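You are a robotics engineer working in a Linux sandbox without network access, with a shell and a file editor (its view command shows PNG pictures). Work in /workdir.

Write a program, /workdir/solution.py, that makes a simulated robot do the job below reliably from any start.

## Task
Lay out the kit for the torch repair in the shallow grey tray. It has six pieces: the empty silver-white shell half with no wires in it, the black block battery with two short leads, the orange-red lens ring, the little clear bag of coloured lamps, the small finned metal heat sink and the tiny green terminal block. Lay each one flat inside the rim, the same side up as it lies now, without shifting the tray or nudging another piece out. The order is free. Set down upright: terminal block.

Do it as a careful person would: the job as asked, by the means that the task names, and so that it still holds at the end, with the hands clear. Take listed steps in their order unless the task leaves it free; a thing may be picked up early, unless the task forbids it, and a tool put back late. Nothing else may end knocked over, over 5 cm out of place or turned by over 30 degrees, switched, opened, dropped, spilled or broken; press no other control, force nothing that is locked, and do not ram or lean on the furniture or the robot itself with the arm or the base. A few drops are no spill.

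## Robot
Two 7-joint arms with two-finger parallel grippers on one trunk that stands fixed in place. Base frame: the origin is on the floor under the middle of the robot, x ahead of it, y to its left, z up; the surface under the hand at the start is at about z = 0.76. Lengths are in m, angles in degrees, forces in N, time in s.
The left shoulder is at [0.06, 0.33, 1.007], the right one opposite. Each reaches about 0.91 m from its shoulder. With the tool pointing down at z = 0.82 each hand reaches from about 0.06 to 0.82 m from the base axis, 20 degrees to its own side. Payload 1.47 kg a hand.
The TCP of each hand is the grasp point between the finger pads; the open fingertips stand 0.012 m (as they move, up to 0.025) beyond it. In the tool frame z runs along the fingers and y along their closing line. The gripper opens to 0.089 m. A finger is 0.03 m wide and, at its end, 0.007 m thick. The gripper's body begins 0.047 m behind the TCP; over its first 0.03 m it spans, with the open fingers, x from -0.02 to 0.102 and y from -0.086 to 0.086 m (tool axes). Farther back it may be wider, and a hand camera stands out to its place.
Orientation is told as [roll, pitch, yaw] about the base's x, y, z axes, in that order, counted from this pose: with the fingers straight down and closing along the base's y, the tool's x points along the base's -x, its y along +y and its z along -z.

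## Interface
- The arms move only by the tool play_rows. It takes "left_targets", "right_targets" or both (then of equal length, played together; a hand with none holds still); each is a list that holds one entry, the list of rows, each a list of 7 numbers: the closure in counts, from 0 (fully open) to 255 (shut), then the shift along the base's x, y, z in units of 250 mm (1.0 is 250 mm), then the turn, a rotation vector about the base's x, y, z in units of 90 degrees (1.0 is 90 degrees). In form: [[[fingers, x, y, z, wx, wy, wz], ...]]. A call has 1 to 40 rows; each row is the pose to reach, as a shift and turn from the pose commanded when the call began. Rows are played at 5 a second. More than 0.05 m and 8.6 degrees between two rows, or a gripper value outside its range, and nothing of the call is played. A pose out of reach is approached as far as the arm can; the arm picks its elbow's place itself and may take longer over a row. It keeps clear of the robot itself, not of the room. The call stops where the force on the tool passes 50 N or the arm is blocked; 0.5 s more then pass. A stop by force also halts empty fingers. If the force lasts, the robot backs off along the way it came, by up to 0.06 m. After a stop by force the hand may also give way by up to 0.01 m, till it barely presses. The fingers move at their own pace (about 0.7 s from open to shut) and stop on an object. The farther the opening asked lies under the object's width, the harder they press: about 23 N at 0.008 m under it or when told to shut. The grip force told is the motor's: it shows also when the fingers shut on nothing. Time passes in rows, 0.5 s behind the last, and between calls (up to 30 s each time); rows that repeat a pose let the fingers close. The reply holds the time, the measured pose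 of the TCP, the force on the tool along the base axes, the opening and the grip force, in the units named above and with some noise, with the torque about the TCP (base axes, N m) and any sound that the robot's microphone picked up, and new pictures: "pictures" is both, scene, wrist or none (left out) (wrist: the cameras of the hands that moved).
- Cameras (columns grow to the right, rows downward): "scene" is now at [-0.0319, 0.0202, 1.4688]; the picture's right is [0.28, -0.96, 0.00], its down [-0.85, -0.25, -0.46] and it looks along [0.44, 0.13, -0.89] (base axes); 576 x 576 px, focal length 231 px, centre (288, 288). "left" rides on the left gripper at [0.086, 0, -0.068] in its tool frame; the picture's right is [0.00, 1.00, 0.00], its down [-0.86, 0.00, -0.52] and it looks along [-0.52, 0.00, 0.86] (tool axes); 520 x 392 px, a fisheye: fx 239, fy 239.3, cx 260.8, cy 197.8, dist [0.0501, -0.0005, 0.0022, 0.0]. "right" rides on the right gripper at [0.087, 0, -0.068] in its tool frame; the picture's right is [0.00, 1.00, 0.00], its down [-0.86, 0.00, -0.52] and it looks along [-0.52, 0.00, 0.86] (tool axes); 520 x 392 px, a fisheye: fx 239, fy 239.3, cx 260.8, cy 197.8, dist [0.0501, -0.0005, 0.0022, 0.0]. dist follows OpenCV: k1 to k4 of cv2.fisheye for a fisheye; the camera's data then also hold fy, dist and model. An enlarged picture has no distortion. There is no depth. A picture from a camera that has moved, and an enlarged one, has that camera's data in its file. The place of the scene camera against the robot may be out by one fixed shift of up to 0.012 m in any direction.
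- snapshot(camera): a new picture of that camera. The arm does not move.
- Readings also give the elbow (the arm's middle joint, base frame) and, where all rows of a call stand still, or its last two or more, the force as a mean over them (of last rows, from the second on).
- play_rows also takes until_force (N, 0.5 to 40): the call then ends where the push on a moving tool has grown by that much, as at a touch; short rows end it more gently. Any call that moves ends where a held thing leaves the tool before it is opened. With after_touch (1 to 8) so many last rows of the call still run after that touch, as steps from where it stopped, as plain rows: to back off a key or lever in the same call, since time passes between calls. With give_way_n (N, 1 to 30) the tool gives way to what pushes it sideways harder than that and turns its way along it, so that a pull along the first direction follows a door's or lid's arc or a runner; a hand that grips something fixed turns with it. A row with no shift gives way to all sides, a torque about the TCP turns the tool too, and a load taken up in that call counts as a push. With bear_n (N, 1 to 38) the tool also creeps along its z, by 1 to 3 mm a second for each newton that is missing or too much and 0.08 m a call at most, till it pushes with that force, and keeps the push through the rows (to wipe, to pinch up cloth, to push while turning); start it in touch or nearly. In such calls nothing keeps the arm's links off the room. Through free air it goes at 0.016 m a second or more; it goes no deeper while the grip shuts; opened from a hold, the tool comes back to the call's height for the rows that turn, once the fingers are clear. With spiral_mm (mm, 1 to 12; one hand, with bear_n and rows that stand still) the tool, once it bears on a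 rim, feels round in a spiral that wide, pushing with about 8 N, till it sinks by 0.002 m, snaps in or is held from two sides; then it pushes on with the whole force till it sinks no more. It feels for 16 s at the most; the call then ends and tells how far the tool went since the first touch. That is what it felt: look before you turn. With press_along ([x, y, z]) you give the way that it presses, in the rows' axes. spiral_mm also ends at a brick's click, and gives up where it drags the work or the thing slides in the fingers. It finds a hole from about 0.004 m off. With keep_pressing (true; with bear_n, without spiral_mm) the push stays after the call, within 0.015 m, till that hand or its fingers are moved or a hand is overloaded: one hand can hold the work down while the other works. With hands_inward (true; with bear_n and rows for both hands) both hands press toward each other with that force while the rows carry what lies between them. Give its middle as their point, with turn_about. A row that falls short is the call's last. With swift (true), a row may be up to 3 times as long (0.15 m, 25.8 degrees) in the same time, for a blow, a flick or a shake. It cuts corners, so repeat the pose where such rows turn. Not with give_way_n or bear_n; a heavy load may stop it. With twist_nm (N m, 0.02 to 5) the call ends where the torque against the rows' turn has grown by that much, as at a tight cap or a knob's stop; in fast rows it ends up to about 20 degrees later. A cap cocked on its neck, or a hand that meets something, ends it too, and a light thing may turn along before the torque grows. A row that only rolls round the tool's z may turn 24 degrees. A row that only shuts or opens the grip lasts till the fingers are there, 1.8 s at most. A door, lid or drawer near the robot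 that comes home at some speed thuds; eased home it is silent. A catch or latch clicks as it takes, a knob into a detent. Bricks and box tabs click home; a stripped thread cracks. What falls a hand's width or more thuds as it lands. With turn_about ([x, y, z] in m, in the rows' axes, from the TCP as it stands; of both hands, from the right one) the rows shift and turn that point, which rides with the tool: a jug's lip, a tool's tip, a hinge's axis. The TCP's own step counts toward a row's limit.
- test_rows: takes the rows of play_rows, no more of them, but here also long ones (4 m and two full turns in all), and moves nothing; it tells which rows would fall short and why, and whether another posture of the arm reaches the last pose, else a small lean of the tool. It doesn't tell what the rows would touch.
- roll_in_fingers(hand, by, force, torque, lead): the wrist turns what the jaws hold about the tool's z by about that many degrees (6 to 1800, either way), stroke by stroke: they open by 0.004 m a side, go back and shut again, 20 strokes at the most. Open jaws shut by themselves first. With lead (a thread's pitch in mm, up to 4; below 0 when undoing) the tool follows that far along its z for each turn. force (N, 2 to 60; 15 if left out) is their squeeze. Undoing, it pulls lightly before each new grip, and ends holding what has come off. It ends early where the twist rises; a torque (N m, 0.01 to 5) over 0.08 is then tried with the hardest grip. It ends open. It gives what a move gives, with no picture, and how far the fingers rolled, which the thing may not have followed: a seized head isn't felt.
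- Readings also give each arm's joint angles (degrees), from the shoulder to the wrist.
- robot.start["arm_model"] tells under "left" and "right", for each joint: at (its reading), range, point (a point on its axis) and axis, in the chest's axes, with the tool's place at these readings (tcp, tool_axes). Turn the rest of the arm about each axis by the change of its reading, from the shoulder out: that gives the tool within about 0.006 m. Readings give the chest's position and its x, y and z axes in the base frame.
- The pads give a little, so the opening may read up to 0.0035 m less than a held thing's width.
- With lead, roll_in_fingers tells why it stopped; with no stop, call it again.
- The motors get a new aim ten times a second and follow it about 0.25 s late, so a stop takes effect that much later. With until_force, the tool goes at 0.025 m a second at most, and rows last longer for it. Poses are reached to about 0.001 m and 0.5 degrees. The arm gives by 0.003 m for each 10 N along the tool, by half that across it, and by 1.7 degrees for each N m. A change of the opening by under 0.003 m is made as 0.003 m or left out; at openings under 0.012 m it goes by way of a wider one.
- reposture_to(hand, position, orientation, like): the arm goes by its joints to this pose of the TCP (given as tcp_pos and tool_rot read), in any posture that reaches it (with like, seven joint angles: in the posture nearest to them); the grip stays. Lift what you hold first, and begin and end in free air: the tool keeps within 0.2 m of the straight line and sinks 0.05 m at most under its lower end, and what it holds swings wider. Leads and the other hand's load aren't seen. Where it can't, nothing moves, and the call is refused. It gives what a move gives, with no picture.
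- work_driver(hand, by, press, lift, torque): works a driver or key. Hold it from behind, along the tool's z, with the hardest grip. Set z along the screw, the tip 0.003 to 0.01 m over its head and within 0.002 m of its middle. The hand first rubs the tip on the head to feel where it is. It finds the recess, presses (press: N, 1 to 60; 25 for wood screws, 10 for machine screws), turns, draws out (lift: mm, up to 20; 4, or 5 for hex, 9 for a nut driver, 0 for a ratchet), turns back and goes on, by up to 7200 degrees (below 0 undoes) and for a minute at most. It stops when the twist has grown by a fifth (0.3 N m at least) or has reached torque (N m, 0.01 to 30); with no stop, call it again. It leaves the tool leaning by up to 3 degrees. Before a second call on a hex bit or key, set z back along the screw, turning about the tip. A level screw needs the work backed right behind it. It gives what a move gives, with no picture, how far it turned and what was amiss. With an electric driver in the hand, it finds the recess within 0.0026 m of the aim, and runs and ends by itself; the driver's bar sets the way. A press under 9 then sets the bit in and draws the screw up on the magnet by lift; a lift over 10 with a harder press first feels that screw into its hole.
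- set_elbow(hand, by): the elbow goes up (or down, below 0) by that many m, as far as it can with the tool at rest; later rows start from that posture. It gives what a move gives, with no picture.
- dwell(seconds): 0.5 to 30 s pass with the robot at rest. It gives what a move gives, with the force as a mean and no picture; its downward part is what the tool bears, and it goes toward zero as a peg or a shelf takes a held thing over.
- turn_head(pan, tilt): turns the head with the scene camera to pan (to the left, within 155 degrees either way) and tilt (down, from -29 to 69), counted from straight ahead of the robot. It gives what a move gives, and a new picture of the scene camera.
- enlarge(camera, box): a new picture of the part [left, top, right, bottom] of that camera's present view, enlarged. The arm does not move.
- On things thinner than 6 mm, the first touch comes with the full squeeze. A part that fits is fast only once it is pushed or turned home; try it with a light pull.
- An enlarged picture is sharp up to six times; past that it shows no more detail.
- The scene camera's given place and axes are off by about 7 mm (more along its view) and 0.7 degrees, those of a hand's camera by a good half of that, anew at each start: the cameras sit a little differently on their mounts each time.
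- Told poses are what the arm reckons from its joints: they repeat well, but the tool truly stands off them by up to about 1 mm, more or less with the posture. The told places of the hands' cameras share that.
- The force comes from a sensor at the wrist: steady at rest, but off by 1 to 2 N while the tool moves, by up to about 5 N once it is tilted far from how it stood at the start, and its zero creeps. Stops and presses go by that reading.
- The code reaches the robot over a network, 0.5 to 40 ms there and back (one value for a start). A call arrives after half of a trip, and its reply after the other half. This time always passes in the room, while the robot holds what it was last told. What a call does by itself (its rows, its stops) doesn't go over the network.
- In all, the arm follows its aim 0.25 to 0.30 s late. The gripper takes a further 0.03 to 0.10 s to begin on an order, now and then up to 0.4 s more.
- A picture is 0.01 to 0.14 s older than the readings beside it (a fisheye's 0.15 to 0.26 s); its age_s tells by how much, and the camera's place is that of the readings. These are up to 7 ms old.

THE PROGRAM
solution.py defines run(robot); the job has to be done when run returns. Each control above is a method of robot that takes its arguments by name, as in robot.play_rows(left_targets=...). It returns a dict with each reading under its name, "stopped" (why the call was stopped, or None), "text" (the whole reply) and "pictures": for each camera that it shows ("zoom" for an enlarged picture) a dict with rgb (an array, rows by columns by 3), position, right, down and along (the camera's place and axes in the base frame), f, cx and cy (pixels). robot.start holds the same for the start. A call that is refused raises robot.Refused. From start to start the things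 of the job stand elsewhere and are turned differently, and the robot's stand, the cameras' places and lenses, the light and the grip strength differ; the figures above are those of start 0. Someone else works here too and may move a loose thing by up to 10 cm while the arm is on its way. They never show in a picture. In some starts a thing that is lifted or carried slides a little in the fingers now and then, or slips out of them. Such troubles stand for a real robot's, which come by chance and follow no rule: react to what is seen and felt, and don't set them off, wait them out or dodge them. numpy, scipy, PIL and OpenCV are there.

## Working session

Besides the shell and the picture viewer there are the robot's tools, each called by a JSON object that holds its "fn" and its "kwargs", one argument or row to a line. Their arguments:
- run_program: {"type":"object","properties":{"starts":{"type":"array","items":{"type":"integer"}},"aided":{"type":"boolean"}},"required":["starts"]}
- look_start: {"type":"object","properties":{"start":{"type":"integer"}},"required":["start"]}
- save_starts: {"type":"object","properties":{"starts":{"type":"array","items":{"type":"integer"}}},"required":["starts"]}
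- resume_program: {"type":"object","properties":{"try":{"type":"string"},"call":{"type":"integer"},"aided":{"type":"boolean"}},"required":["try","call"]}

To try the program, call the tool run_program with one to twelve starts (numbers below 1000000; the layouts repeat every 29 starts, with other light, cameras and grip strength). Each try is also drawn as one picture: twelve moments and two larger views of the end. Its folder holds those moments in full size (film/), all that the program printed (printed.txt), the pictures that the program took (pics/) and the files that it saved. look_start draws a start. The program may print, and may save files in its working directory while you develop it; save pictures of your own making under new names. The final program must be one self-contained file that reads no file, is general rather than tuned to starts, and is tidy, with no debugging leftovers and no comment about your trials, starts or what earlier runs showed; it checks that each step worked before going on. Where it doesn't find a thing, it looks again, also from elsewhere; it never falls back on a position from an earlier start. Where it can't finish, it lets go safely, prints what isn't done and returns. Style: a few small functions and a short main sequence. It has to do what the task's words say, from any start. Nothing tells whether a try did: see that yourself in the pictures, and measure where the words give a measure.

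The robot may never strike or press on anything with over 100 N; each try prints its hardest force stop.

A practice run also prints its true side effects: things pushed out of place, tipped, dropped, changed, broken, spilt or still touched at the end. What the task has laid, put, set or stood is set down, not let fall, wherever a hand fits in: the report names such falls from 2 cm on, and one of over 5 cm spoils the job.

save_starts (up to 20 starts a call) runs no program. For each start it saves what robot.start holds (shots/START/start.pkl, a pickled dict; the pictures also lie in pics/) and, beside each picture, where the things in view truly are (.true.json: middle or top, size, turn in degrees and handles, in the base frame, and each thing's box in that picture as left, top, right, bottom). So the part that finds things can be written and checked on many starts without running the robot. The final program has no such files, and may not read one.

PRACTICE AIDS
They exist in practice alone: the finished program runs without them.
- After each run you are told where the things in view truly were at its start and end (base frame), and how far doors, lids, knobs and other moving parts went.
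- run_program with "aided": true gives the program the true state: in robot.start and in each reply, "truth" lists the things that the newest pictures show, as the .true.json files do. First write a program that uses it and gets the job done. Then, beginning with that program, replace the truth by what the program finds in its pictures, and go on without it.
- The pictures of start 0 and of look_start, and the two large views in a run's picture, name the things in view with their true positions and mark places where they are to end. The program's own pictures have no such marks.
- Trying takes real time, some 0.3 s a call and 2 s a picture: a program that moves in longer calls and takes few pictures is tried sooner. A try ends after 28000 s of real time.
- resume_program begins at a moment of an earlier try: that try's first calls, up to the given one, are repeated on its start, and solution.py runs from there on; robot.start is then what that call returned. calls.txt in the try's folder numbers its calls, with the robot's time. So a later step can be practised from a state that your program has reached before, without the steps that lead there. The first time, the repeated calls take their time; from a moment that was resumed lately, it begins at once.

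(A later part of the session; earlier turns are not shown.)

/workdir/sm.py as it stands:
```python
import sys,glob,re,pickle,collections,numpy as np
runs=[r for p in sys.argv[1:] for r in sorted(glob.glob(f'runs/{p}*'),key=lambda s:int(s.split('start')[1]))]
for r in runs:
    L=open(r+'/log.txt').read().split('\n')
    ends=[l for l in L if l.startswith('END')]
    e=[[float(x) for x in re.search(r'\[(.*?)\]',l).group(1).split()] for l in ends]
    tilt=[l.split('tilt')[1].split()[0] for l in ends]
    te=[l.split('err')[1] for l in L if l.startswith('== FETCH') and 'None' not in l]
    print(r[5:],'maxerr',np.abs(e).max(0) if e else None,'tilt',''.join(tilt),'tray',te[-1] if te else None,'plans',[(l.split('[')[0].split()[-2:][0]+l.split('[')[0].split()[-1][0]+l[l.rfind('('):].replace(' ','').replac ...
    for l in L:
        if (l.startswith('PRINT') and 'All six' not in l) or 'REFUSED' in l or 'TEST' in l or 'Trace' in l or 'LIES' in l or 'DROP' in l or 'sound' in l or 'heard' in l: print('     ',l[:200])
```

{"fn": "run_program", "kwargs": {
  "starts": [222,223,224,225,226,227,228,229,230,231],
  "aided": true
}}

```text
start 222: the program ran to its end; ended at 242 s after 203 calls; force stops 0; side effects: none; picture: runs/034_start222/film.png
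truly, at the start (base frame, m): lens ring middle [0.73, 0.087, 0.765], turned -90.0 degrees; parts tray top [0.343, 0.078, 0.764], turned -171.0 degrees; upper torch shell middle [0.354, 0.329, 0.771], turned 152.0 degrees; torch battery middle [0.397, -0.199, 0.77], turned 151.0 degrees; small parts bag middle [0.268, -0.223, 0.766], turned -110.0 degrees; used heat sink middle [0.457, -0.279, 0.766], turned -50.0 degrees; terminal block middle [0.396, -0.067, 0.766], turned -101.0 degrees; block battery middle [0.505, -0.229, 0.768], turned 82.0 degrees; circuit board middle [0.605, -0.145, 0.767], turned -84.0 degrees; red probe middle [0.562, -0.266, 0.765], turned 90.0 degrees; stylus middle [0.52, -0.051, 0.764], turned 75.0 degrees; glass fuse middle [0.506, -0.31, 0.763], turned -75.0 degrees; black probe middle [0.612, -0.266, 0.766], turned 90.0 degrees; parts tray middle [0.343, 0.078, 0.772], turned -171.0 degrees; black probe lead middle [0.643, -0.366, 0.766]; torch reflector middle [0.611, 0.093, 0.777], turned -58.0 degrees
truly, at the end (base frame, m): lens ring middle [0.278, 0.094, 0.769], turned -82.0 degrees; parts tray top [0.343, 0.078, 0.764], turned -171.0 degrees; upper torch shell middle [0.369, 0.113, 0.775], turned -171.0 degrees; torch battery middle [0.392, 0.044, 0.774], turned -171.0 degrees; small parts bag middle [0.291, 0.037, 0.77], turned -81.0 degrees; used heat sink middle [0.334, 0.061, 0.77], turned 10.0 degrees; terminal block middle [0.339, 0.029, 0.77], turned -81.0 degrees; torch tail cap middle [0.57, 0.57, 0.844], turned -90.0 degrees; pocket torch switch middle [0.555, 0.57, 0.802], slid to -0.0 (shut 0.0, open 0.006); pocket torch middle [0.57, 0.57, 0.798], turned -90.0 degrees; screw jar lid middle [0.66, -0.77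, 0.979], turned -90.0 degrees; red probe lead middle [0.557, -0.448, 0.766]; screw jar middle [0.66, -0.77, 0.939], turned -90.0 degrees; cell tester sliding contact middle [0.59, 0.745, 0.79], slid to 0.0 (shut 0.0, open 0.012); treble knob middle [0.549, 0.402, 0.771], turned to 50.0 degrees (shut -135.0, open 135.0); cell tester middle [0.61, 0.705, 0.776], turned -90.0 degrees
truly, parts that move: pocket torch switch slides from 0 (shut) to 6 (open) mm: -0 at the start, -0 to -0 on the way, -0 at the end; cell tester sliding contact slides from 0 (shut) to 12 (open) mm: 0 at the start, 0 to 0 on the way, 0 at the end; treble knob turns from -135 (shut) to 135 (open) degrees: 50 at the start, 50 to 50 on the way, 50 at the end; bass knob turns from -135 (shut) to 135 (open) degrees: -0 at the start, -0 to -0 on the way, -0 at the end; volume knob turns from 0 (shut) to 270 (open) degrees: 70 at the start, 70 to 70 on the way, 70 at the end; red clip jaw turns from 0 (shut) to 14 (open) degrees: -0 at the start, -0 to -0 on the way, -0 at the end; torch slide switch slides from 0 (shut) to 4 (open) mm: 0 at the start, 0 to 0 on the way, 0 at the end; phone volume down button slides from 0 (shut) to 0 (open) mm: -0 at the start, -0 to -0 on the way, -0 at the end
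All six pieces lie in the tray.

start 223: the program ran to its end; ended at 437 s after 346 calls; force stops 0; side effects: none; picture: runs/034_start223/film.png
truly, at the start (base frame, m): lens ring middle [0.73, 0.037, 0.765], turned -90.0 degrees; parts tray top [0.371, 0.175, 0.764], turned 70.0 degrees; upper torch shell middle [0.364, 0.414, 0.771], turned 104.0 degrees; torch battery middle [0.427, -0.098, 0.77], turned 42.0 degrees; small parts bag middle [0.272, -0.3, 0.766], turned -41.0 degrees; used heat sink middle [0.351, -0.35, 0.766], turned 167.0 degrees; terminal block middle [0.42, -0.351, 0.766], turned -45.0 degrees; parts tray middle [0.371, 0.175, 0.772], turned 70.0 degrees; volume knob middle [0.558, 0.314, 0.771], turned to 70.0 degrees (shut 0.0, open 270.0); phone middle [0.601, 0.236, 0.764], turned -78.0 degrees; bass knob middle [0.554, 0.333, 0.771], turned to -0.0 degrees (shut -135.0, open 135.0); treble knob middle [0.549, 0.352, 0.771], turned to 50.0 degrees (shut -135.0, open 135.0); red clip jaw middle [0.63, 0.121, 0.767], turned to -0.0 degrees (shut 0.0, open 14.0); red clip middle [0.629, 0.121, 0.764], turned 164.0 degrees; amplifier middle [0.607, 0.345, 0.77], turned 102.0 degrees; stylus middle [0.52, -0.101, 0.764], turned 75.0 degrees
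truly, at the end (base frame, m): lens ring middle [0.326, 0.129, 0.769], turned -155.0 degrees; parts tray top [0.371, 0.175, 0.764], turned 70.0 degrees; upper torch shell middle [0.346, 0.209, 0.775], turned 69.0 degrees; torch battery middle [0.408, 0.214, 0.774], turned 71.0 degrees; small parts bag middle [0.381, 0.11, 0.77], turned -20.0 degrees; used heat sink middle [0.38, 0.159, 0.77], turned -109.0 degrees; terminal block middle [0.411, 0.148, 0.77], turned -20.0 degrees; torch tail cap middle [0.57, 0.52, 0.844], turned -90.0 degrees; pocket torch middle [0.57, 0.52, 0.798], turned -90.0 degrees; red probe lead middle [0.557, -0.498, 0.766]; sponge middle [0.37, 0.9, 0.776]; cell tester middle [0.61, 0.655, 0.776], turned -90.0 degrees; glass fuse middle [0.506, -0.36, 0.763], turned -75.0 degrees; rechargeable cell middle [0.555, 0.792, 0.771], turned -91.0 degrees; screw jar lid middle [0.66, -0.82, 0.979], turned -90.0 degrees; screw jar middle [0.66, -0.82, 0.939], turned -90.0 degrees
truly, parts that move: volume knob turns from 0 (shut) to 270 (open) degrees: 70 at the start, 70 to 70 on the way, 70 at the end; bass knob turns from -135 (shut) to 135 (open) degrees: -0 at the start, -0 to -0 on the way, -0 at the end; treble knob turns from -135 (shut) to 135 (open) degrees: 50 at the start, 50 to 50 on the way, 50 at the end; red clip jaw turns from 0 (shut) to 14 (open) degrees: -0 at the start, -0 to -0 on the way, -0 at the end; pocket torch switch slides from 0 (shut) to 6 (open) mm: -0 at the start, -0 to -0 on the way, -0 at the end; cell tester sliding contact slides from 0 (shut) to 12 (open) mm: 0 at the start, 0 to 0 on the way, 0 at the end; phone power button slides from 0 (shut) to 0 (open) mm: -0 at the start, -0 to -0 on the way, -0 at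 the end; phone volume down button slides from 0 (shut) to 0 (open) mm: -0 at the start, -0 to -0 on the way, -0 at the end
All six pieces lie in the tray.

start 224: the program ran to its end; ended at 327 s after 248 calls; force stops 0; side effects: none; picture: runs/034_start224/film.png
truly, at the start (base frame, m): lens ring middle [0.78, 0.087, 0.765], turned -90.0 degrees; parts tray top [0.36, 0.051, 0.764], turned 177.0 degrees; upper torch shell middle [0.491, 0.455, 0.771], turned -73.0 degrees; torch battery middle [0.378, -0.241, 0.77], turned 106.0 degrees; small parts bag middle [0.407, -0.126, 0.766], turned 164.0 degrees; used heat sink middle [0.409, -0.311, 0.766], turned 26.0 degrees; terminal block middle [0.363, -0.07, 0.766], turned -2.0 degrees; phone middle [0.651, 0.286, 0.764], turned -78.0 degrees; torch reflector middle [0.661, 0.093, 0.777], turned -58.0 degrees; red clip jaw middle [0.68, 0.171, 0.767], turned to -0.0 degrees (shut 0.0, open 14.0); volume knob middle [0.608, 0.364, 0.771], turned to 70.0 degrees (shut 0.0, open 270.0); parts tray middle [0.36, 0.051, 0.772], turned 177.0 degrees; bass knob middle [0.604, 0.383, 0.771], turned to -0.0 degrees (shut -135.0, open 135.0); treble knob middle [0.599, 0.402, 0.771], turned to 50.0 degrees (shut -135.0, open 135.0); torch switch board middle [0.72, 0.138, 0.773], turned -146.0 degrees; block battery middle [0.555, -0.229, 0.768], turned 82.0 degrees
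truly, at the end (base frame, m): lens ring middle [0.42, 0.024, 0.769], turned -102.0 degrees; parts tray top [0.36, 0.052, 0.764], turned 177.0 degrees; upper torch shell middle [0.327, 0.021, 0.775], turned 177.0 degrees; torch battery middle [0.305, 0.079, 0.774], turned 177.0 degrees; small parts bag middle [0.423, 0.083, 0.77], turned 87.0 degrees; used heat sink middle [0.373, 0.07, 0.77], turned 177.0 degrees; terminal block middle [0.375, 0.103, 0.77], turned 87.0 degrees; torch tail cap middle [0.62, 0.57, 0.844], turned -90.0 degrees; pocket torch switch middle [0.605, 0.57, 0.802], slid to -0.0 (shut 0.0, open 0.006); pocket torch middle [0.62, 0.57, 0.798], turned -90.0 degrees; red probe lead middle [0.607, -0.448, 0.766]; screw jar lid middle [0.71, -0.77, 0.979], turned -90.0 degrees
truly, parts that move: red clip jaw turns from 0 (shut) to 14 (open) degrees: -0 at the start, -0 to -0 on the way, -0 at the end; volume knob turns from 0 (shut) to 270 (open) degrees: 70 at the start, 70 to 70 on the way, 70 at the end; bass knob turns from -135 (shut) to 135 (open) degrees: -0 at the start, -0 to -0 on the way, -0 at the end; treble knob turns from -135 (shut) to 135 (open) degrees: 50 at the start, 50 to 50 on the way, 50 at the end; pocket torch switch slides from 0 (shut) to 6 (open) mm: -0 at the start, -0 to -0 on the way, -0 at the end; torch slide switch slides from 0 (shut) to 4 (open) mm: 0 at the start, 0 to 0 on the way, 0 at the end
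Setback with the heat sink: stopped in row 11 (right hand): the held thing left the tool; the commanded pose is now the measured one
All six pieces lie in the tray.

start 225: the program ran to its end; ended at 257 s after 204 calls; force stops 0; side effects: none; picture: runs/034_start225/film.png
truly, at the start (base frame, m): lens ring middle [0.73, 0.087, 0.765], turned -90.0 degrees; parts tray top [0.351, 0.072, 0.764], turned 83.0 degrees; upper torch shell middle [0.426, 0.355, 0.771], turned 68.0 degrees; torch battery middle [0.482, 0.076, 0.77], turned 9.0 degrees; small parts bag middle [0.236, -0.168, 0.766], turned -94.0 degrees; used heat sink middle [0.265, -0.112, 0.766], turned 125.0 degrees; terminal block middle [0.354, -0.209, 0.766], turned 114.0 degrees; parts tray middle [0.351, 0.072, 0.772], turned 83.0 degrees; stylus middle [0.52, -0.05, 0.764], turned 75.0 degrees; block battery middle [0.505, -0.229, 0.768], turned 82.0 degrees; phone middle [0.601, 0.287, 0.764], turned -78.0 degrees; volume knob middle [0.558, 0.364, 0.771], turned to 70.0 degrees (shut 0.0, open 270.0); torch reflector middle [0.611, 0.093, 0.777], turned -58.0 degrees; red clip jaw middle [0.63, 0.172, 0.767], turned to -0.0 degrees (shut 0.0, open 14.0); bass knob middle [0.554, 0.383, 0.771], turned to -0.0 degrees (shut -135.0, open 135.0); treble knob middle [0.549, 0.402, 0.771], turned to 50.0 degrees (shut -135.0, open 135.0)
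truly, at the end (base frame, m): lens ring middle [0.317, 0.012, 0.769], turned -144.0 degrees; parts tray top [0.352, 0.073, 0.764], turned 83.0 degrees; upper torch shell middle [0.325, 0.107, 0.775], turned -97.0 degrees; torch battery middle [0.397, 0.107, 0.774], turned -97.0 degrees; small parts bag middle [0.376, 0.01, 0.77], turned -7.0 degrees; used heat sink middle [0.366, 0.059, 0.77], turned 83.0 degrees; terminal block middle [0.398, 0.055, 0.77], turned 173.0 degrees; torch tail cap middle [0.57, 0.57, 0.844], turned -90.0 degrees; pocket torch switch middle [0.555, 0.57, 0.802], slid to -0.0 (shut 0.0, open 0.006); pocket torch middle [0.57, 0.57, 0.798], turned -90.0 degrees; screw jar lid middle [0.66, -0.77, 0.979], turned -90.0 degrees; red probe lead middle [0.558, -0.448, 0.766]; screw jar middle [0.66, -0.77, 0.939], turned -90.0 degrees; cell tester sliding contact middle [0.59, 0.745, 0.79], slid to 0.0 (shut 0.0, open 0.012); treble knob middle [0.549, 0.402, 0.771], turned to 50.0 degrees (shut -135.0, open 135.0); cell tester middle [0.61, 0.705, 0.776], turned -90.0 degrees
truly, parts that move: volume knob turns from 0 (shut) to 270 (open) degrees: 70 at the start, 70 to 70 on the way, 70 at the end; red clip jaw turns from 0 (shut) to 14 (open) degrees: -0 at the start, -0 to -0 on the way, -0 at the end; bass knob turns from -135 (shut) to 135 (open) degrees: -0 at the start, -0 to -0 on the way, -0 at the end; treble knob turns from -135 (shut) to 135 (open) degrees: 50 at the start, 50 to 50 on the way, 50 at the end; cell tester sliding contact slides from 0 (shut) to 12 (open) mm: 0 at the start, 0 to 0 on the way, 0 at the end; pocket torch switch slides from 0 (shut) to 6 (open) mm: -0 at the start, -0 to -0 on the way, -0 at the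 end; torch slide switch slides from 0 (shut) to 4 (open) mm: 0 at the start, 0 to 0 on the way, 0 at the end; phone volume up button slides from 0 (shut) to 0 (open) mm: -0 at the start, -0 to -0 on the way, -0 at the end
All six pieces lie in the tray.

start 226: the program ran to its end; ended at 276 s after 216 calls; force stops 0; side effects: none; picture: runs/034_start226/film.png
truly, at the start (base frame, m): lens ring middle [0.78, 0.087, 0.765], turned -90.0 degrees; parts tray top [0.382, 0.104, 0.764], turned 50.0 degrees; upper torch shell middle [0.351, 0.393, 0.771], turned 56.0 degrees; torch battery middle [0.322, -0.092, 0.77], turned -50.0 degrees; small parts bag middle [0.333, -0.261, 0.766], turned 34.0 degrees; used heat sink middle [0.44, -0.09, 0.766], turned 106.0 degrees; terminal block middle [0.268, -0.157, 0.766], turned -141.0 degrees; block battery middle [0.555, -0.229, 0.768], turned 82.0 degrees; glass fuse middle [0.556, -0.31, 0.763], turned -75.0 degrees; stylus middle [0.57, -0.051, 0.764], turned 75.0 degrees; red probe middle [0.612, -0.266, 0.765], turned 90.0 degrees; parts tray middle [0.382, 0.104, 0.772], turned 50.0 degrees; circuit board middle [0.655, -0.145, 0.767], turned -84.0 degrees; black probe middle [0.662, -0.266, 0.766], turned 90.0 degrees; volume knob middle [0.608, 0.364, 0.771], turned to 70.0 degrees (shut 0.0, open 270.0); bass knob middle [0.604, 0.383, 0.771], turned to -0.0 degrees (shut -135.0, open 135.0)
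truly, at the end (base frame, m): lens ring middle [0.323, 0.069, 0.769], turned 170.0 degrees; parts tray top [0.382, 0.104, 0.764], turned 50.0 degrees; upper torch shell middle [0.377, 0.146, 0.775], turned 50.0 degrees; torch battery middle [0.436, 0.128, 0.774], turned 50.0 degrees; small parts bag middle [0.366, 0.033, 0.77], turned 140.0 degrees; used heat sink middle [0.386, 0.08, 0.77], turned 50.0 degrees; terminal block middle [0.41, 0.061, 0.77], turned 140.0 degrees; torch tail cap middle [0.62, 0.57, 0.844], turned -90.0 degrees; pocket torch switch middle [0.605, 0.57, 0.802], slid to -0.0 (shut 0.0, open 0.006); pocket torch middle [0.62, 0.57, 0.798], turned -90.0 degrees; red probe lead middle [0.607, -0.448, 0.766]; screw jar lid middle [0.71, -0.77, 0.979], turned -90.0 degrees
truly, parts that move: volume knob turns from 0 (shut) to 270 (open) degrees: 70 at the start, 70 to 70 on the way, 70 at the end; bass knob turns from -135 (shut) to 135 (open) degrees: -0 at the start, -0 to -0 on the way, -0 at the end; pocket torch switch slides from 0 (shut) to 6 (open) mm: -0 at the start, -0 to -0 on the way, -0 at the end; red clip jaw turns from 0 (shut) to 14 (open) degrees: -0 at the start, -0 to -0 on the way, -0 at the end; phone power button slides from 0 (shut) to 0 (open) mm: -0 at the start, -0 to -0 on the way, -0 at the end; torch slide switch slides from 0 (shut) to 4 (open) mm: 0 at the start, 0 to 0 on the way, 0 at the end; treble knob turns from -135 (shut) to 135 (open) degrees: 50 at the start, 50 to 50 on the way, 50 at the end
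Setback with the heat sink: the heat sink is not where it was expected
All six pieces lie in the tray.

start 227: the program ran to its end; ended at 254 s after 204 calls; force stops 0; side effects: none; picture: runs/034_start227/film.png
truly, at the start (base frame, m): lens ring middle [0.73, 0.087, 0.765], turned -90.0 degrees; parts tray top [0.44, 0.11, 0.764], turned -90.0 degrees; upper torch shell middle [0.298, 0.454, 0.771], turned -139.0 degrees; torch battery middle [0.307, 0.07, 0.77], turned 57.0 degrees; small parts bag middle [0.448, -0.074, 0.766], turned -131.0 degrees; used heat sink middle [0.346, -0.22, 0.766], turned -128.0 degrees; terminal block middle [0.382, -0.102, 0.766], turned -92.0 degrees; phone middle [0.601, 0.287, 0.764], turned -78.0 degrees; volume knob middle [0.558, 0.364, 0.771], turned to 70.0 degrees (shut 0.0, open 270.0); parts tray middle [0.44, 0.11, 0.772], turned -90.0 degrees; bass knob middle [0.554, 0.383, 0.771], turned to -0.0 degrees (shut -135.0, open 135.0); treble knob middle [0.549, 0.402, 0.771], turned to 50.0 degrees (shut -135.0, open 135.0); red clip jaw middle [0.63, 0.172, 0.767], turned to -0.0 degrees (shut 0.0, open 14.0); block battery middle [0.505, -0.229, 0.768], turned 82.0 degrees; stylus middle [0.52, -0.05, 0.764], turned 75.0 degrees; torch reflector middle [0.611, 0.093, 0.777], turned -58.0 degrees
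truly, at the end (base frame, m): lens ring middle [0.415, 0.045, 0.769], turned -140.0 degrees; parts tray top [0.44, 0.111, 0.764], turned -90.0 degrees; upper torch shell middle [0.407, 0.138, 0.775], turned 90.0 degrees; torch battery middle [0.463, 0.164, 0.774], turned 90.0 degrees; small parts bag middle [0.473, 0.049, 0.77], turned -180.0 degrees; used heat sink middle [0.458, 0.095, 0.77], turned -90.0 degrees; terminal block middle [0.489, 0.095, 0.77], turned 0.0 degrees; torch tail cap middle [0.57, 0.57, 0.844], turned -90.0 degrees; pocket torch switch middle [0.555, 0.57, 0.802], slid to -0.0 (shut 0.0, open 0.006); pocket torch middle [0.57, 0.57, 0.798], turned -90.0 degrees; screw jar lid middle [0.66, -0.77, 0.979], turned -90.0 degrees; red probe lead middle [0.558, -0.448, 0.766]; screw jar middle [0.66, -0.77, 0.939], turned -90.0 degrees; cell tester sliding contact middle [0.59, 0.745, 0.79], slid to 0.0 (shut 0.0, open 0.012); treble knob middle [0.549, 0.402, 0.771], turned to 50.0 degrees (shut -135.0, open 135.0); cell tester middle [0.61, 0.705, 0.776], turned -90.0 degrees
truly, parts that move: volume knob turns from 0 (shut) to 270 (open) degrees: 70 at the start, 70 to 70 on the way, 70 at the end; bass knob turns from -135 (shut) to 135 (open) degrees: -0 at the start, -0 to -0 on the way, -0 at the end; treble knob turns from -135 (shut) to 135 (open) degrees: 50 at the start, 50 to 50 on the way, 50 at the end; red clip jaw turns from 0 (shut) to 14 (open) degrees: -0 at the start, -0 to -0 on the way, -0 at the end; pocket torch switch slides from 0 (shut) to 6 (open) mm: -0 at the start, -0 to -0 on the way, -0 at the end; cell tester sliding contact slides from 0 (shut) to 12 (open) mm: 0 at the start, 0 to 0 on the way, 0 at the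 end; small black clip jaw turns from 0 (shut) to 14 (open) degrees: -0 at the start, -0 to -0 on the way, -0 at the end; torch slide switch slides from 0 (shut) to 4 (open) mm: 0 at the start, 0 to 0 on the way, 0 at the end
All six pieces lie in the tray.

start 228: the program ran to its end; ended at 253 s after 201 calls; force stops 0; side effects: none; picture: runs/034_start228/film.png
truly, at the start (base frame, m): lens ring middle [0.78, 0.087, 0.765], turned -90.0 degrees; parts tray top [0.344, 0.121, 0.764], turned 95.0 degrees; upper torch shell middle [0.317, 0.336, 0.771], turned 122.0 degrees; torch battery middle [0.326, -0.17, 0.77], turned 72.0 degrees; small parts bag middle [0.462, -0.287, 0.766], turned -94.0 degrees; used heat sink middle [0.465, -0.239, 0.766], turned 56.0 degrees; terminal block middle [0.285, -0.11, 0.766], turned 32.0 degrees; block battery middle [0.555, -0.229, 0.768], turned 82.0 degrees; stylus middle [0.57, -0.051, 0.764], turned 75.0 degrees; glass fuse middle [0.556, -0.31, 0.763], turned -75.0 degrees; red probe middle [0.612, -0.266, 0.765], turned 90.0 degrees; circuit board middle [0.655, -0.145, 0.767], turned -84.0 degrees; parts tray middle [0.344, 0.121, 0.772], turned 95.0 degrees; black probe middle [0.662, -0.266, 0.766], turned 90.0 degrees; phone middle [0.651, 0.286, 0.764], turned -78.0 degrees; torch reflector middle [0.661, 0.093, 0.777], turned -58.0 degrees
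truly, at the end (base frame, m): lens ring middle [0.325, 0.057, 0.769], turned -146.0 degrees; parts tray top [0.344, 0.122, 0.764], turned 96.0 degrees; upper torch shell middle [0.309, 0.149, 0.775], turned 95.0 degrees; torch battery middle [0.363, 0.179, 0.774], turned 96.0 degrees; small parts bag middle [0.384, 0.065, 0.77], turned 6.0 degrees; used heat sink middle [0.364, 0.111, 0.77], turned 95.0 degrees; terminal block middle [0.396, 0.114, 0.77], turned 6.0 degrees; torch tail cap middle [0.62, 0.57, 0.844], turned -90.0 degrees; pocket torch switch middle [0.605, 0.57, 0.802], slid to -0.0 (shut 0.0, open 0.006); pocket torch middle [0.62, 0.57, 0.798], turned -90.0 degrees; red probe lead middle [0.607, -0.448, 0.766]; screw jar lid middle [0.71, -0.77, 0.979], turned -90.0 degrees
truly, parts that move: pocket torch switch slides from 0 (shut) to 6 (open) mm: -0 at the start, -0 to -0 on the way, -0 at the end; red clip jaw turns from 0 (shut) to 14 (open) degrees: -0 at the start, -0 to -0 on the way, -0 at the end; volume knob turns from 0 (shut) to 270 (open) degrees: 70 at the start, 70 to 70 on the way, 70 at the end; bass knob turns from -135 (shut) to 135 (open) degrees: -0 at the start, -0 to -0 on the way, -0 at the end; phone power button slides from 0 (shut) to 0 (open) mm: -0 at the start, -0 to -0 on the way, -0 at the end; torch slide switch slides from 0 (shut) to 4 (open) mm: 0 at the start, 0 to 0 on the way, 0 at the end; treble knob turns from -135 (shut) to 135 (open) degrees: 50 at the start, 50 to 50 on the way, 50 at the end
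All six pieces lie in the tray.

start 229: the program ran to its end; ended at 320 s after 248 calls; force stops 0; side effects: none; picture: runs/034_start229/film.png
truly, at the start (base frame, m): lens ring middle [0.73, 0.037, 0.765], turned -90.0 degrees; parts tray top [0.44, 0.06, 0.764], turned -90.0 degrees; upper torch shell middle [0.357, 0.426, 0.771], turned -74.0 degrees; torch battery middle [0.313, 0.053, 0.77], turned 25.0 degrees; small parts bag middle [0.294, -0.254, 0.766], turned -58.0 degrees; used heat sink middle [0.456, -0.127, 0.766], turned -95.0 degrees; terminal block middle [0.274, -0.146, 0.766], turned -94.0 degrees; circuit board middle [0.605, -0.195, 0.767], turned -84.0 degrees; volume knob middle [0.558, 0.314, 0.771], turned to 70.0 degrees (shut 0.0, open 270.0); bass knob middle [0.554, 0.333, 0.771], turned to -0.0 degrees (shut -135.0, open 135.0); treble knob middle [0.549, 0.352, 0.771], turned to 50.0 degrees (shut -135.0, open 135.0); amplifier middle [0.607, 0.345, 0.77], turned 102.0 degrees; block battery middle [0.505, -0.279, 0.768], turned 82.0 degrees; stylus middle [0.52, -0.101, 0.764], turned 75.0 degrees; torch tail cap middle [0.57, 0.52, 0.844], turned -90.0 degrees; amplifier power plug middle [0.663, 0.381, 0.77], turned 102.0 degrees
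truly, at the end (base frame, m): lens ring middle [0.416, -0.003, 0.769], turned -142.0 degrees; parts tray top [0.441, 0.061, 0.764], turned -90.0 degrees; upper torch shell middle [0.412, 0.089, 0.775], turned -91.0 degrees; torch battery middle [0.465, 0.114, 0.774], turned 90.0 degrees; small parts bag middle [0.474, -0.002, 0.77], turned 0.0 degrees; used heat sink middle [0.458, 0.045, 0.77], turned -89.0 degrees; terminal block middle [0.49, 0.047, 0.77], turned -180.0 degrees; torch tail cap middle [0.57, 0.52, 0.844], turned -90.0 degrees; pocket torch switch middle [0.555, 0.52, 0.802], slid to -0.0 (shut 0.0, open 0.006); pocket torch middle [0.57, 0.52, 0.798], turned -90.0 degrees; red probe lead middle [0.557, -0.498, 0.766]; cell tester sliding contact middle [0.59, 0.695, 0.79], slid to 0.0 (shut 0.0, open 0.012); sponge middle [0.37, 0.9, 0.776]; cell tester middle [0.61, 0.655, 0.776], turned -90.0 degrees; rechargeable cell middle [0.555, 0.792, 0.771], turned -91.0 degrees; glass fuse middle [0.506, -0.36, 0.763], turned -75.0 degrees
truly, parts that move: volume knob turns from 0 (shut) to 270 (open) degrees: 70 at the start, 70 to 70 on the way, 70 at the end; bass knob turns from -135 (shut) to 135 (open) degrees: -0 at the start, -0 to -0 on the way, -0 at the end; treble knob turns from -135 (shut) to 135 (open) degrees: 50 at the start, 50 to 50 on the way, 50 at the end; pocket torch switch slides from 0 (shut) to 6 (open) mm: -0 at the start, -0 to -0 on the way, -0 at the end; cell tester sliding contact slides from 0 (shut) to 12 (open) mm: 0 at the start, 0 to 0 on the way, 0 at the end; red clip jaw turns from 0 (shut) to 14 (open) degrees: -0 at the start, -0 to -0 on the way, -0 at the end; torch slide switch slides from 0 (shut) to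 4 (open) mm: 0 at the start, 0 to 0 on the way, 0 at the end
Setback with the heat sink: it is not in the fingers
All six pieces lie in the tray.

start 230: the program ran to its end; ended at 265 s after 218 calls; force stops 0; side effects: none; picture: runs/034_start230/film.png
truly, at the start (base frame, m): lens ring middle [0.73, 0.037, 0.765], turned -90.0 degrees; parts tray top [0.327, 0.024, 0.764], turned -180.0 degrees; upper torch shell middle [0.261, 0.267, 0.771], turned -153.0 degrees; torch battery middle [0.44, -0.149, 0.77], turned 59.0 degrees; small parts bag middle [0.442, -0.344, 0.766], turned 12.0 degrees; used heat sink middle [0.237, -0.249, 0.766], turned -128.0 degrees; terminal block middle [0.454, -0.289, 0.766], turned 82.0 degrees; parts tray middle [0.327, 0.024, 0.772], turned -180.0 degrees; torch reflector middle [0.611, 0.043, 0.777], turned -58.0 degrees; red clip jaw middle [0.63, 0.121, 0.767], turned to -0.0 degrees (shut 0.0, open 14.0); phone middle [0.601, 0.236, 0.764], turned -78.0 degrees; volume knob middle [0.558, 0.314, 0.771], turned to 70.0 degrees (shut 0.0, open 270.0); block battery middle [0.505, -0.279, 0.768], turned 82.0 degrees; torch switch board middle [0.67, 0.088, 0.773], turned -146.0 degrees; bass knob middle [0.554, 0.333, 0.771], turned to -0.0 degrees (shut -135.0, open 135.0); lower torch shell middle [0.675, 0.088, 0.769], turned -141.0 degrees
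truly, at the end (base frame, m): lens ring middle [0.39, -0.001, 0.769], turned -96.0 degrees; parts tray top [0.327, 0.024, 0.764], turned -180.0 degrees; upper torch shell middle [0.297, -0.01, 0.775], turned 180.0 degrees; torch battery middle [0.287, 0.066, 0.774], turned 1.0 degrees; small parts bag middle [0.388, 0.058, 0.77], turned 90.0 degrees; used heat sink middle [0.341, 0.04, 0.77], turned 180.0 degrees; terminal block middle [0.34, 0.074, 0.77], turned 91.0 degrees; torch tail cap middle [0.57, 0.52, 0.844], turned -90.0 degrees; pocket torch switch middle [0.555, 0.52, 0.802], slid to -0.0 (shut 0.0, open 0.006); pocket torch middle [0.57, 0.52, 0.798], turned -90.0 degrees; red probe lead middle [0.557, -0.498, 0.766]; cell tester sliding contact middle [0.59, 0.695, 0.79], slid to 0.0 (shut 0.0, open 0.012); sponge middle [0.37, 0.9, 0.776]; cell tester middle [0.61, 0.655, 0.776], turned -90.0 degrees; rechargeable cell middle [0.555, 0.792, 0.771], turned -91.0 degrees; glass fuse middle [0.506, -0.36, 0.763], turned -75.0 degrees
truly, parts that move: red clip jaw turns from 0 (shut) to 14 (open) degrees: -0 at the start, -0 to -0 on the way, -0 at the end; volume knob turns from 0 (shut) to 270 (open) degrees: 70 at the start, 70 to 70 on the way, 70 at the end; bass knob turns from -135 (shut) to 135 (open) degrees: -0 at the start, -0 to -0 on the way, -0 at the end; pocket torch switch slides from 0 (shut) to 6 (open) mm: -0 at the start, -0 to -0 on the way, -0 at the end; cell tester sliding contact slides from 0 (shut) to 12 (open) mm: 0 at the start, 0 to 0 on the way, 0 at the end; multimeter dial turns from -60 (shut) to 60 (open) degrees: -60 at the start, -60 to -60 on the way, -60 at the end; torch slide switch slides from 0 (shut) to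 4 (open) mm: 0 at the start, 0 to 0 on the way, 0 at the end; treble knob turns from -135 (shut) to 135 (open) degrees: 50 at the start, 50 to 50 on the way, 50 at the end
Setback with the terminal block: the terminal block is not where it was expected
All six pieces lie in the tray.

start 231: the program ran to its end; ended at 408 s after 298 calls; force stops 0; side effects: none; picture: runs/034_start231/film.png
truly, at the start (base frame, m): lens ring middle [0.73, 0.087, 0.765], turned -90.0 degrees; parts tray top [0.416, 0.138, 0.764], turned -83.0 degrees; upper torch shell middle [0.362, 0.46, 0.771], turned 2.0 degrees; torch battery middle [0.264, -0.068, 0.77], turned 42.0 degrees; small parts bag middle [0.385, -0.136, 0.766], turned 59.0 degrees; used heat sink middle [0.423, -0.291, 0.766], turned -144.0 degrees; terminal block middle [0.389, -0.032, 0.766], turned -9.0 degrees; stylus middle [0.52, -0.051, 0.764], turned 75.0 degrees; block battery middle [0.505, -0.229, 0.768], turned 82.0 degrees; circuit board middle [0.605, -0.145, 0.767], turned -84.0 degrees; parts tray middle [0.416, 0.138, 0.772], turned -83.0 degrees; red probe middle [0.562, -0.266, 0.765], turned 90.0 degrees; glass fuse middle [0.506, -0.31, 0.763], turned -75.0 degrees; black probe middle [0.612, -0.266, 0.766], turned 90.0 degrees; volume knob middle [0.558, 0.364, 0.771], turned to 70.0 degrees (shut 0.0, open 270.0); torch reflector middle [0.611, 0.093, 0.777], turned -58.0 degrees
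truly, at the end (base frame, m): lens ring middle [0.432, 0.204, 0.769], turned -126.0 degrees; parts tray top [0.417, 0.137, 0.764], turned -83.0 degrees; upper torch shell middle [0.453, 0.115, 0.775], turned -82.0 degrees; torch battery middle [0.379, 0.094, 0.774], turned 97.0 degrees; small parts bag middle [0.375, 0.195, 0.77], turned 7.0 degrees; used heat sink middle [0.396, 0.151, 0.77], turned -83.0 degrees; terminal block middle [0.367, 0.147, 0.77], turned 8.0 degrees; torch tail cap middle [0.57, 0.57, 0.844], turned -90.0 degrees; pocket torch switch middle [0.555, 0.57, 0.802], slid to -0.0 (shut 0.0, open 0.006); pocket torch middle [0.57, 0.57, 0.798], turned -90.0 degrees; screw jar lid middle [0.66, -0.77, 0.979], turned -90.0 degrees; red probe lead middle [0.557, -0.448, 0.766]; screw jar middle [0.66, -0.77, 0.939], turned -90.0 degrees; cell tester sliding contact middle [0.59, 0.745, 0.79], slid to 0.0 (shut 0.0, open 0.012); treble knob middle [0.549, 0.402, 0.771], turned to 50.0 degrees (shut -135.0, open 135.0); cell tester middle [0.61, 0.705, 0.776], turned -90.0 degrees
truly, parts that move: volume knob turns from 0 (shut) to 270 (open) degrees: 70 at the start, 70 to 70 on the way, 70 at the end; pocket torch switch slides from 0 (shut) to 6 (open) mm: -0 at the start, -0 to -0 on the way, -0 at the end; cell tester sliding contact slides from 0 (shut) to 12 (open) mm: 0 at the start, 0 to 0 on the way, 0 at the end; treble knob turns from -135 (shut) to 135 (open) degrees: 50 at the start, 50 to 50 on the way, 50 at the end; bass knob turns from -135 (shut) to 135 (open) degrees: -0 at the start, -0 to -0 on the way, -0 at the end; red clip jaw turns from 0 (shut) to 14 (open) degrees: -0 at the start, -0 to -0 on the way, -0 at the end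; small black clip jaw turns from 0 (shut) to 14 (open) degrees: -0 at the start, -0 to -0 on the way, -0 at the end; phone power button slides from 0 (shut) to 0 (open) mm: -0 at the start, -0 to -0 on the way, -0 at the end
The heat sink is not at its place in the tray.
All six pieces lie in the tray.
```

```bash
cd /workdir && python3 sm.py 034 | cut -c1-200
```

```text
034_start222 maxerr [4.2 1.6 1. ] tilt 000000 tray  [1.6 1.7 0.2] plans ['38r', '30r', '34r', '34r', '61l(15,0)', '30l']
034_start223 maxerr [6.6 3.1 1. ] tilt 000000 tray  [-1.9  2.1  0.4] plans ['43r', '45r', '38l', '61l', '54l(20,0)', '25l']
034_start224 maxerr [2.  2.7 0. ] tilt 000000 tray  [-2.2  0.8  0.1] plans ['42r', '39r', '37r', '36r', '40r', '55l(25,0)', '42l']
      PRINT Setback with the heat sink: stopped in row 11 (right hand): the held thing left the tool; the commanded pose is now the measured one
         LIES pic31 heat sink 3 fit 0.88 [20 22 13] up truth 0 [0.76, 0.773] spot off [-1. -0.] err [-1.  0.] yaw 348.0 79.0
034_start225 maxerr [2.4 2.3 0. ] tilt 000000 tray  [-2.5  0.7  0.2] plans ['32r', '35r', '35l', '34r', '52l(15,0)', '36l']
034_start226 maxerr [2.7 2.4 0. ] tilt 000000 tray  [ 0.3 -1.8  0.1] plans ['38l', '39r', '36r', '39l', '35r', '61l(25,0)', '29l']
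      PRINT Setback with the heat sink: the heat sink is not where it was expected
034_start227 maxerr [3. 1. 0.] tilt 000000 tray  [-0.7 -1.8 -0.1] plans ['37r', '41l', '31l', '37r', '50l(15,0)', '34l']
034_start228 maxerr [1.1 1.9 1. ] tilt 000000 tray  [-0.1  0.6 -0.5] plans ['39r', '35r', '38r', '41r', '56l(25,0)', '23l']
034_start229 maxerr [2.  0.5 1. ] tilt 000000 tray  [-0.7 -1.4 -0.1] plans ['36r', '36r', '38r', '33l', '34r', '53l(20,0)', '34l']
      PRINT Setback with the heat sink: it is not in the fingers
         LIES pic31 heat sink 3 fit 0.75 [20 22 13] up truth 0 [0.76, 0.773] spot off [1. 0.] err [1. 1.] yaw 138.0 -130.0
034_start230 maxerr [1.  1.1 1. ] tilt 000000 tray  [-0.4 -0.   0.8] plans ['51l(-10,0)', '40r', '37r', '39r', '40r', '53l(20,0)', '35l(-10,0)']
      PRINT Setback with the terminal block: the terminal block is not where it was expected
034_start231 maxerr [3.7 2.1 1. ] tilt 000000 tray  [-1.7  2.8  0.5] plans ['42r', '31l', '27l', '33l', '41l', '49l(15,0)', '36l']
      PRINT The heat sink is not at its place in the tray.
         LIES pic45 heat sink 3 fit 0.98 [20 22 13] up truth 0 [0.764, 0.777] spot off [1. 2.] err [-1.  1.] yaw 12.0 -80.0
         LIES pic55 heat sink 3 fit 0.96 [20 22 13] up truth 0 [0.764, 0.777] spot off [-2. -1.] err [-1. -0.] yaw 192.0 -80.0
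```

```bash
cd /workdir && grep -E "LOC|FETCH|END|PLAN" runs/034_start223/log.txt | grep -v " 0.025 need" | cut -c1-150 | sed -n '1,8p;21,70p' | awk '{print}' | head -60; echo; grep -B12 -A12 "not at its place" runs/034_start231/log.txt | grep -E "LOC.*sink|PRINT|LIES|PLAN" | cut -c1-170
```

```text
   LOC pic9 tray [0.32 0.55] need 0.51 [('0.65', [-5.3, 18.1, 0.8]), ('0.33', [83.9, -214.4, 32.7]), ('0.32', [318.7, -354.8, 47.8])] 0.9s
   LOC pic9 heat sink [0.32 0.55] need 0.36 [('0.51', [-9.9, 3.7, 3.9]), ('0.34', [-43.2, -84.3, -38.5]), ('0.31', [-453.8, 148.5, -71.2])] 5.0s
   LOC pic9 terminal block [0.32 0.55] need 0.38 [('0.81', [-3.5, 10.3, 2.5]), ('0.48', [0.3, 12.2, 12.5]), ('0.30', [51.5, 241.8, 55.0])] 0.6s
   LOC pic9 battery [0.32 0.55] need 0.59 [('0.90', [8.2, 6.1, -0.9]), ('0.51', [-36.4, -486.1, -40.7]), ('0.43', [613.6, 381.4, 0.3])] 0.8s
   LOC pic9 bag of lamps [0.32 0.55] need 0.27 [('0.74', [9.3, 1.8, 0.8]), ('0.16', [599.2, 155.2, -33.5]), ('0.15', [649.2, 68.3, 70.0])] 3.8s
   LOC pic9 lens ring [0.32 0.55] need 0.27 [('0.61', [-9.8, 2.0, 0.2]), ('0.12', [-98.6, -121.2, 0.4]), ('0.12', [-94.6, -76.4, 0.2])] 0.7s
   LOC pic9 shell half [0.32 0.55] need 0.45 [('0.58', [-0.3, 13.1, 0.2]), ('0.41', [-740.1, -290.6, 81.4]), ('0.40', [-869.2, -64.3, 85.5])] 6.2s
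   LOC pic11 tray 0.115 need 0.57 [('0.51', [-3.3, -2.5, 0.0]), ('0.26', [80.9, 97.9, 19.9]), ('0.24', [-129.9, 21.4, 19.9])] 0.5s
== FETCH terminal block tray [ 0.3688  0.1769 70.4261] err [-2.2  1.9  0.4]
   LOC pic37 terminal block 0.115 need 0.42 [('0.76', [0.3, -2.5, -2.5]), ('0.47', [3.3, -4.4, -20.0]), ('0.47', [-4.0, -4.0, 12.5])] 0.1s
   PLAN terminal block 45 right [  0.418  -0.353 132.5  ] [  0.41    0.147 160.426] (0, 0)
   LOC pic39 terminal block 0.02 need 0.29 [('0.83', [-0.6, -1.4, 2.5]), ('0.60', [-3.7, -2.0, 2.5]), ('0.49', [4.2, -2.0, -7.5])] 0.0s
   LOC pic41 terminal block 0.008 need 0.29 [('0.65', [-0.3, -1.4, -2.5]), ('0.43', [-3.4, -0.8, -2.5]), ('0.18', [-0.6, -5.9, 40.0])] 0.0s
   LOC pic45 tray 0.115 need 0.57 [('0.53', [2.7, -2.8, 0.0]), ('0.24', [50.8, 145.2, -0.8]), ('0.23', [-131.0, 18.6, 20.7])] 0.5s
   LOC pic47 tray 0.115 need 0.57 [('0.65', [5.0, 5.9, 0.0]), ('0.23', [60.3, 119.5, 20.7]), ('0.16', [115.8, -51.0, 45.4])] 0.4s
   LOC pic49 tray 0.02 need 0.57 [('0.62', [-1.7, 4.7, 0.0])] 0.2s
   LOC pic51 tray 0.02 need 0.57 [('0.70', [3.9, 0.8, 0.8])] 0.2s
== FETCH battery tray [ 0.3688  0.177  70.4261] err [-2.2  2.   0.4]
   LOC pic55 battery 0.115 need 0.66 [('0.82', [0.6, 0.3, 1.5]), ('0.30', [-16.0, 2.0, -4.5]), ('0.28', [17.0, 0.3, 1.5])] 0.1s
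   PLAN battery 38 left [  0.428  -0.11  223.504] [  0.416   0.21  250.426] (0, 0)
   LOC pic57 battery 0.02 need 0.46 [('0.81', [7.6, 1.0, 1.5]), ('0.17', [-7.9, -0.7, 6.3]), ('0.02', [-11.3, -22.4, -46.8])] 0.1s
   LOC pic59 battery 0.008 need 0.46 [('0.82', [9.2, 0.4, 1.5])] 0.0s
   LOC pic63 tray 0.115 need 0.57 [('0.53', [2.0, -2.5, 0.0]), ('0.25', [50.6, 144.5, -1.6]), ('0.23', [-127.4, 20.4, 20.7])] 0.5s
   LOC pic65 tray 0.115 need 0.57 [('0.65', [5.3, 5.3, 0.0]), ('0.24', [63.2, 120.6, 20.7]), ('0.16', [-77.2, -127.3, -9.5])] 0.5s
   LOC pic67 tray 0.02 need 0.57 [('0.61', [-1.7, 4.7, 0.0])] 0.2s
   LOC pic69 tray 0.02 need 0.57 [('0.69', [4.2, 0.3, 0.8])] 0.2s
== FETCH bag of lamps tray [ 0.3691  0.177  70.4261] err [-1.9  2.   0.4]
   LOC pic75 bag of lamps 0.115 need 0.30 [('0.75', [-2.6, -0.4, -1.0]), ('0.03', [-130.9, -0.3, -51.2]), ('0.02', [-15.6, 67.0, 41.2])] 0.5s
   PLAN bag of lamps 61 left [ 0.271 -0.302 47.955] [ 0.379  0.108 70.426] (0, 0)
   LOC pic77 bag of lamps 0.02 need 0.21 [('0.54', [-3.6, 0.8, -1.0])] 0.3s
   LOC pic79 bag of lamps 0.008 need 0.21 [('0.44', [-4.9, 0.8, -1.0])] 0.3s
   LOC pic83 tray 0.115 need 0.57 [('0.54', [1.4, -2.6, 0.0]), ('0.26', [50.4, 145.4, -0.8]), ('0.23', [-131.0, 18.7, 20.7])] 0.5s
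   LOC pic85 tray 0.115 need 0.57 [('0.65', [5.2, 5.6, 0.0]), ('0.24', [71.0, 123.5, 20.7]), ('0.17', [115.7, -50.4, 44.6])] 0.5s
   LOC pic87 tray 0.02 need 0.57 [('0.61', [-2.1, 4.2, 0.0])] 0.2s
   LOC pic89 tray 0.02 need 0.57 [('0.70', [4.1, 0.6, 0.8])] 0.2s
== FETCH lens ring tray [ 0.3691  0.1767 70.4261] err [-1.9  1.7  0.4]
   LOC pic95 lens ring 0.115 need 0.30 [('0.75', [-0.2, -0.4, 0.0]), ('0.11', [-14.8, -42.0, -0.2]), ('0.08', [-41.0, -88.4, -0.2])] 0.1s
   PLAN lens ring 54 left [  0.73    0.037 135.   ] [ 0.324  0.126 70.426] (20, 0)
   LOC pic97 lens ring 0.02 need 0.21 [('0.45', [3.0, 2.0, -0.2])] 0.0s
   LOC pic99 lens ring 0.008 need 0.21 [('0.37', [3.0, 2.8, 0.0])] 0.0s
   LOC pic103 tray 0.115 need 0.57 [('0.54', [1.8, -2.8, 0.0]), ('0.25', [50.9, 144.3, -1.6]), ('0.24', [-131.2, 18.6, 19.9])] 0.5s
   LOC pic105 tray 0.115 need 0.57 [('0.65', [5.0, 5.5, 0.0]), ('0.23', [70.2, 123.2, 20.7]), ('0.17', [115.4, -50.2, 45.4])] 0.5s
   LOC pic107 tray 0.02 need 0.57 [('0.61', [-1.8, 4.3, 0.0])] 0.2s
   LOC pic109 tray 0.02 need 0.57 [('0.69', [4.4, 0.7, 0.8])] 0.2s
== FETCH shell half tray [ 0.3691  0.1771 70.4261] err [-1.9  2.1  0.4]
   LOC pic115 shell half 0.115 need 0.50 [('0.64', [2.0, -0.0, 1.0]), ('0.30', [-79.0, 140.4, -13.3]), ('0.27', [-0.5, 120.8, -14.2])] 1.5s
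   PLAN shell half 25 left [  0.365   0.416 285.042] [  0.35    0.216 250.426] (0, 0)
   LOC pic117 shell half 0.02 need 0.35 [('0.46', [9.0, 1.0, -2.1])] 0.6s
   LOC pic119 shell half 0.008 need 0.35 [('0.53', [9.5, -8.7, -5.5])] 0.6s
   LOC pic123 tray 0.115 need 0.57 [('0.55', [1.6, -2.9, 0.0]), ('0.27', [50.6, 144.8, -1.6]), ('0.26', [-109.8, 53.7, 19.9])] 0.5s
   LOC pic125 tray 0.115 need 0.57 [('0.65', [5.3, 5.6, 0.0]), ('0.23', [54.9, 117.2, 20.7]), ('0.16', [-75.1, -127.5, -8.7])] 0.5s
   LOC pic127 tray 0.02 need 0.57 [('0.62', [-1.5, 4.4, 0.0])] 0.2s
   LOC pic129 tray 0.02 need 0.57 [('0.71', [3.6, 0.4, 0.8])] 0.2s
END heat sink [2.  3.1 1. ] tilt 0 [0.764, 0.777]
END terminal block [2.3 2.2 0. ] tilt 0 [0.764, 0.777]
END battery [-5.5  1.9  1. ] tilt 0 [0.764, 0.784]
END bag of lamps [4.3 1.4 0. ] tilt 0 [0.764, 0.776]
END lens ring [4.4 1.6 0. ] tilt 0 [0.764, 0.775]

   LOC pic33 heat sink 0.025 need 0.22 [('0.23', [-49.9, 93.2, -35.8]), ('0.09', [-48.4, 76.5, 5.4]), ('0.07', [-29.8, 94.7, 88.3])] 0.2s
   LOC pic35 heat sink 0.025 need 0.22 [('0.26', [-50.8, 91.5, 13.1]), ('0.08', [-50.1, 75.1, -0.4]), ('0.05', [-43.7, 107.7, -22.3])] 0.2s
   LOC pic37 heat sink 0.025 need 0.22 [('0.29', [-50.6, 92.7, 11.2]), ('0.07', [-31.7, 93.0, 84.4]), ('0.06', [-17.6, 72.8, 51.7])] 0.2s
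PRINT The heat sink is not at its place in the tray.
   LOC pic39 heat sink 0.115 need 0.20 [('0.63', [1.6, 2.0, 0.0]), ('0.31', [-49.0, 90.5, 0.3]), ('0.29', [-69.2, -16.8, 0.0])] 0.0s
```

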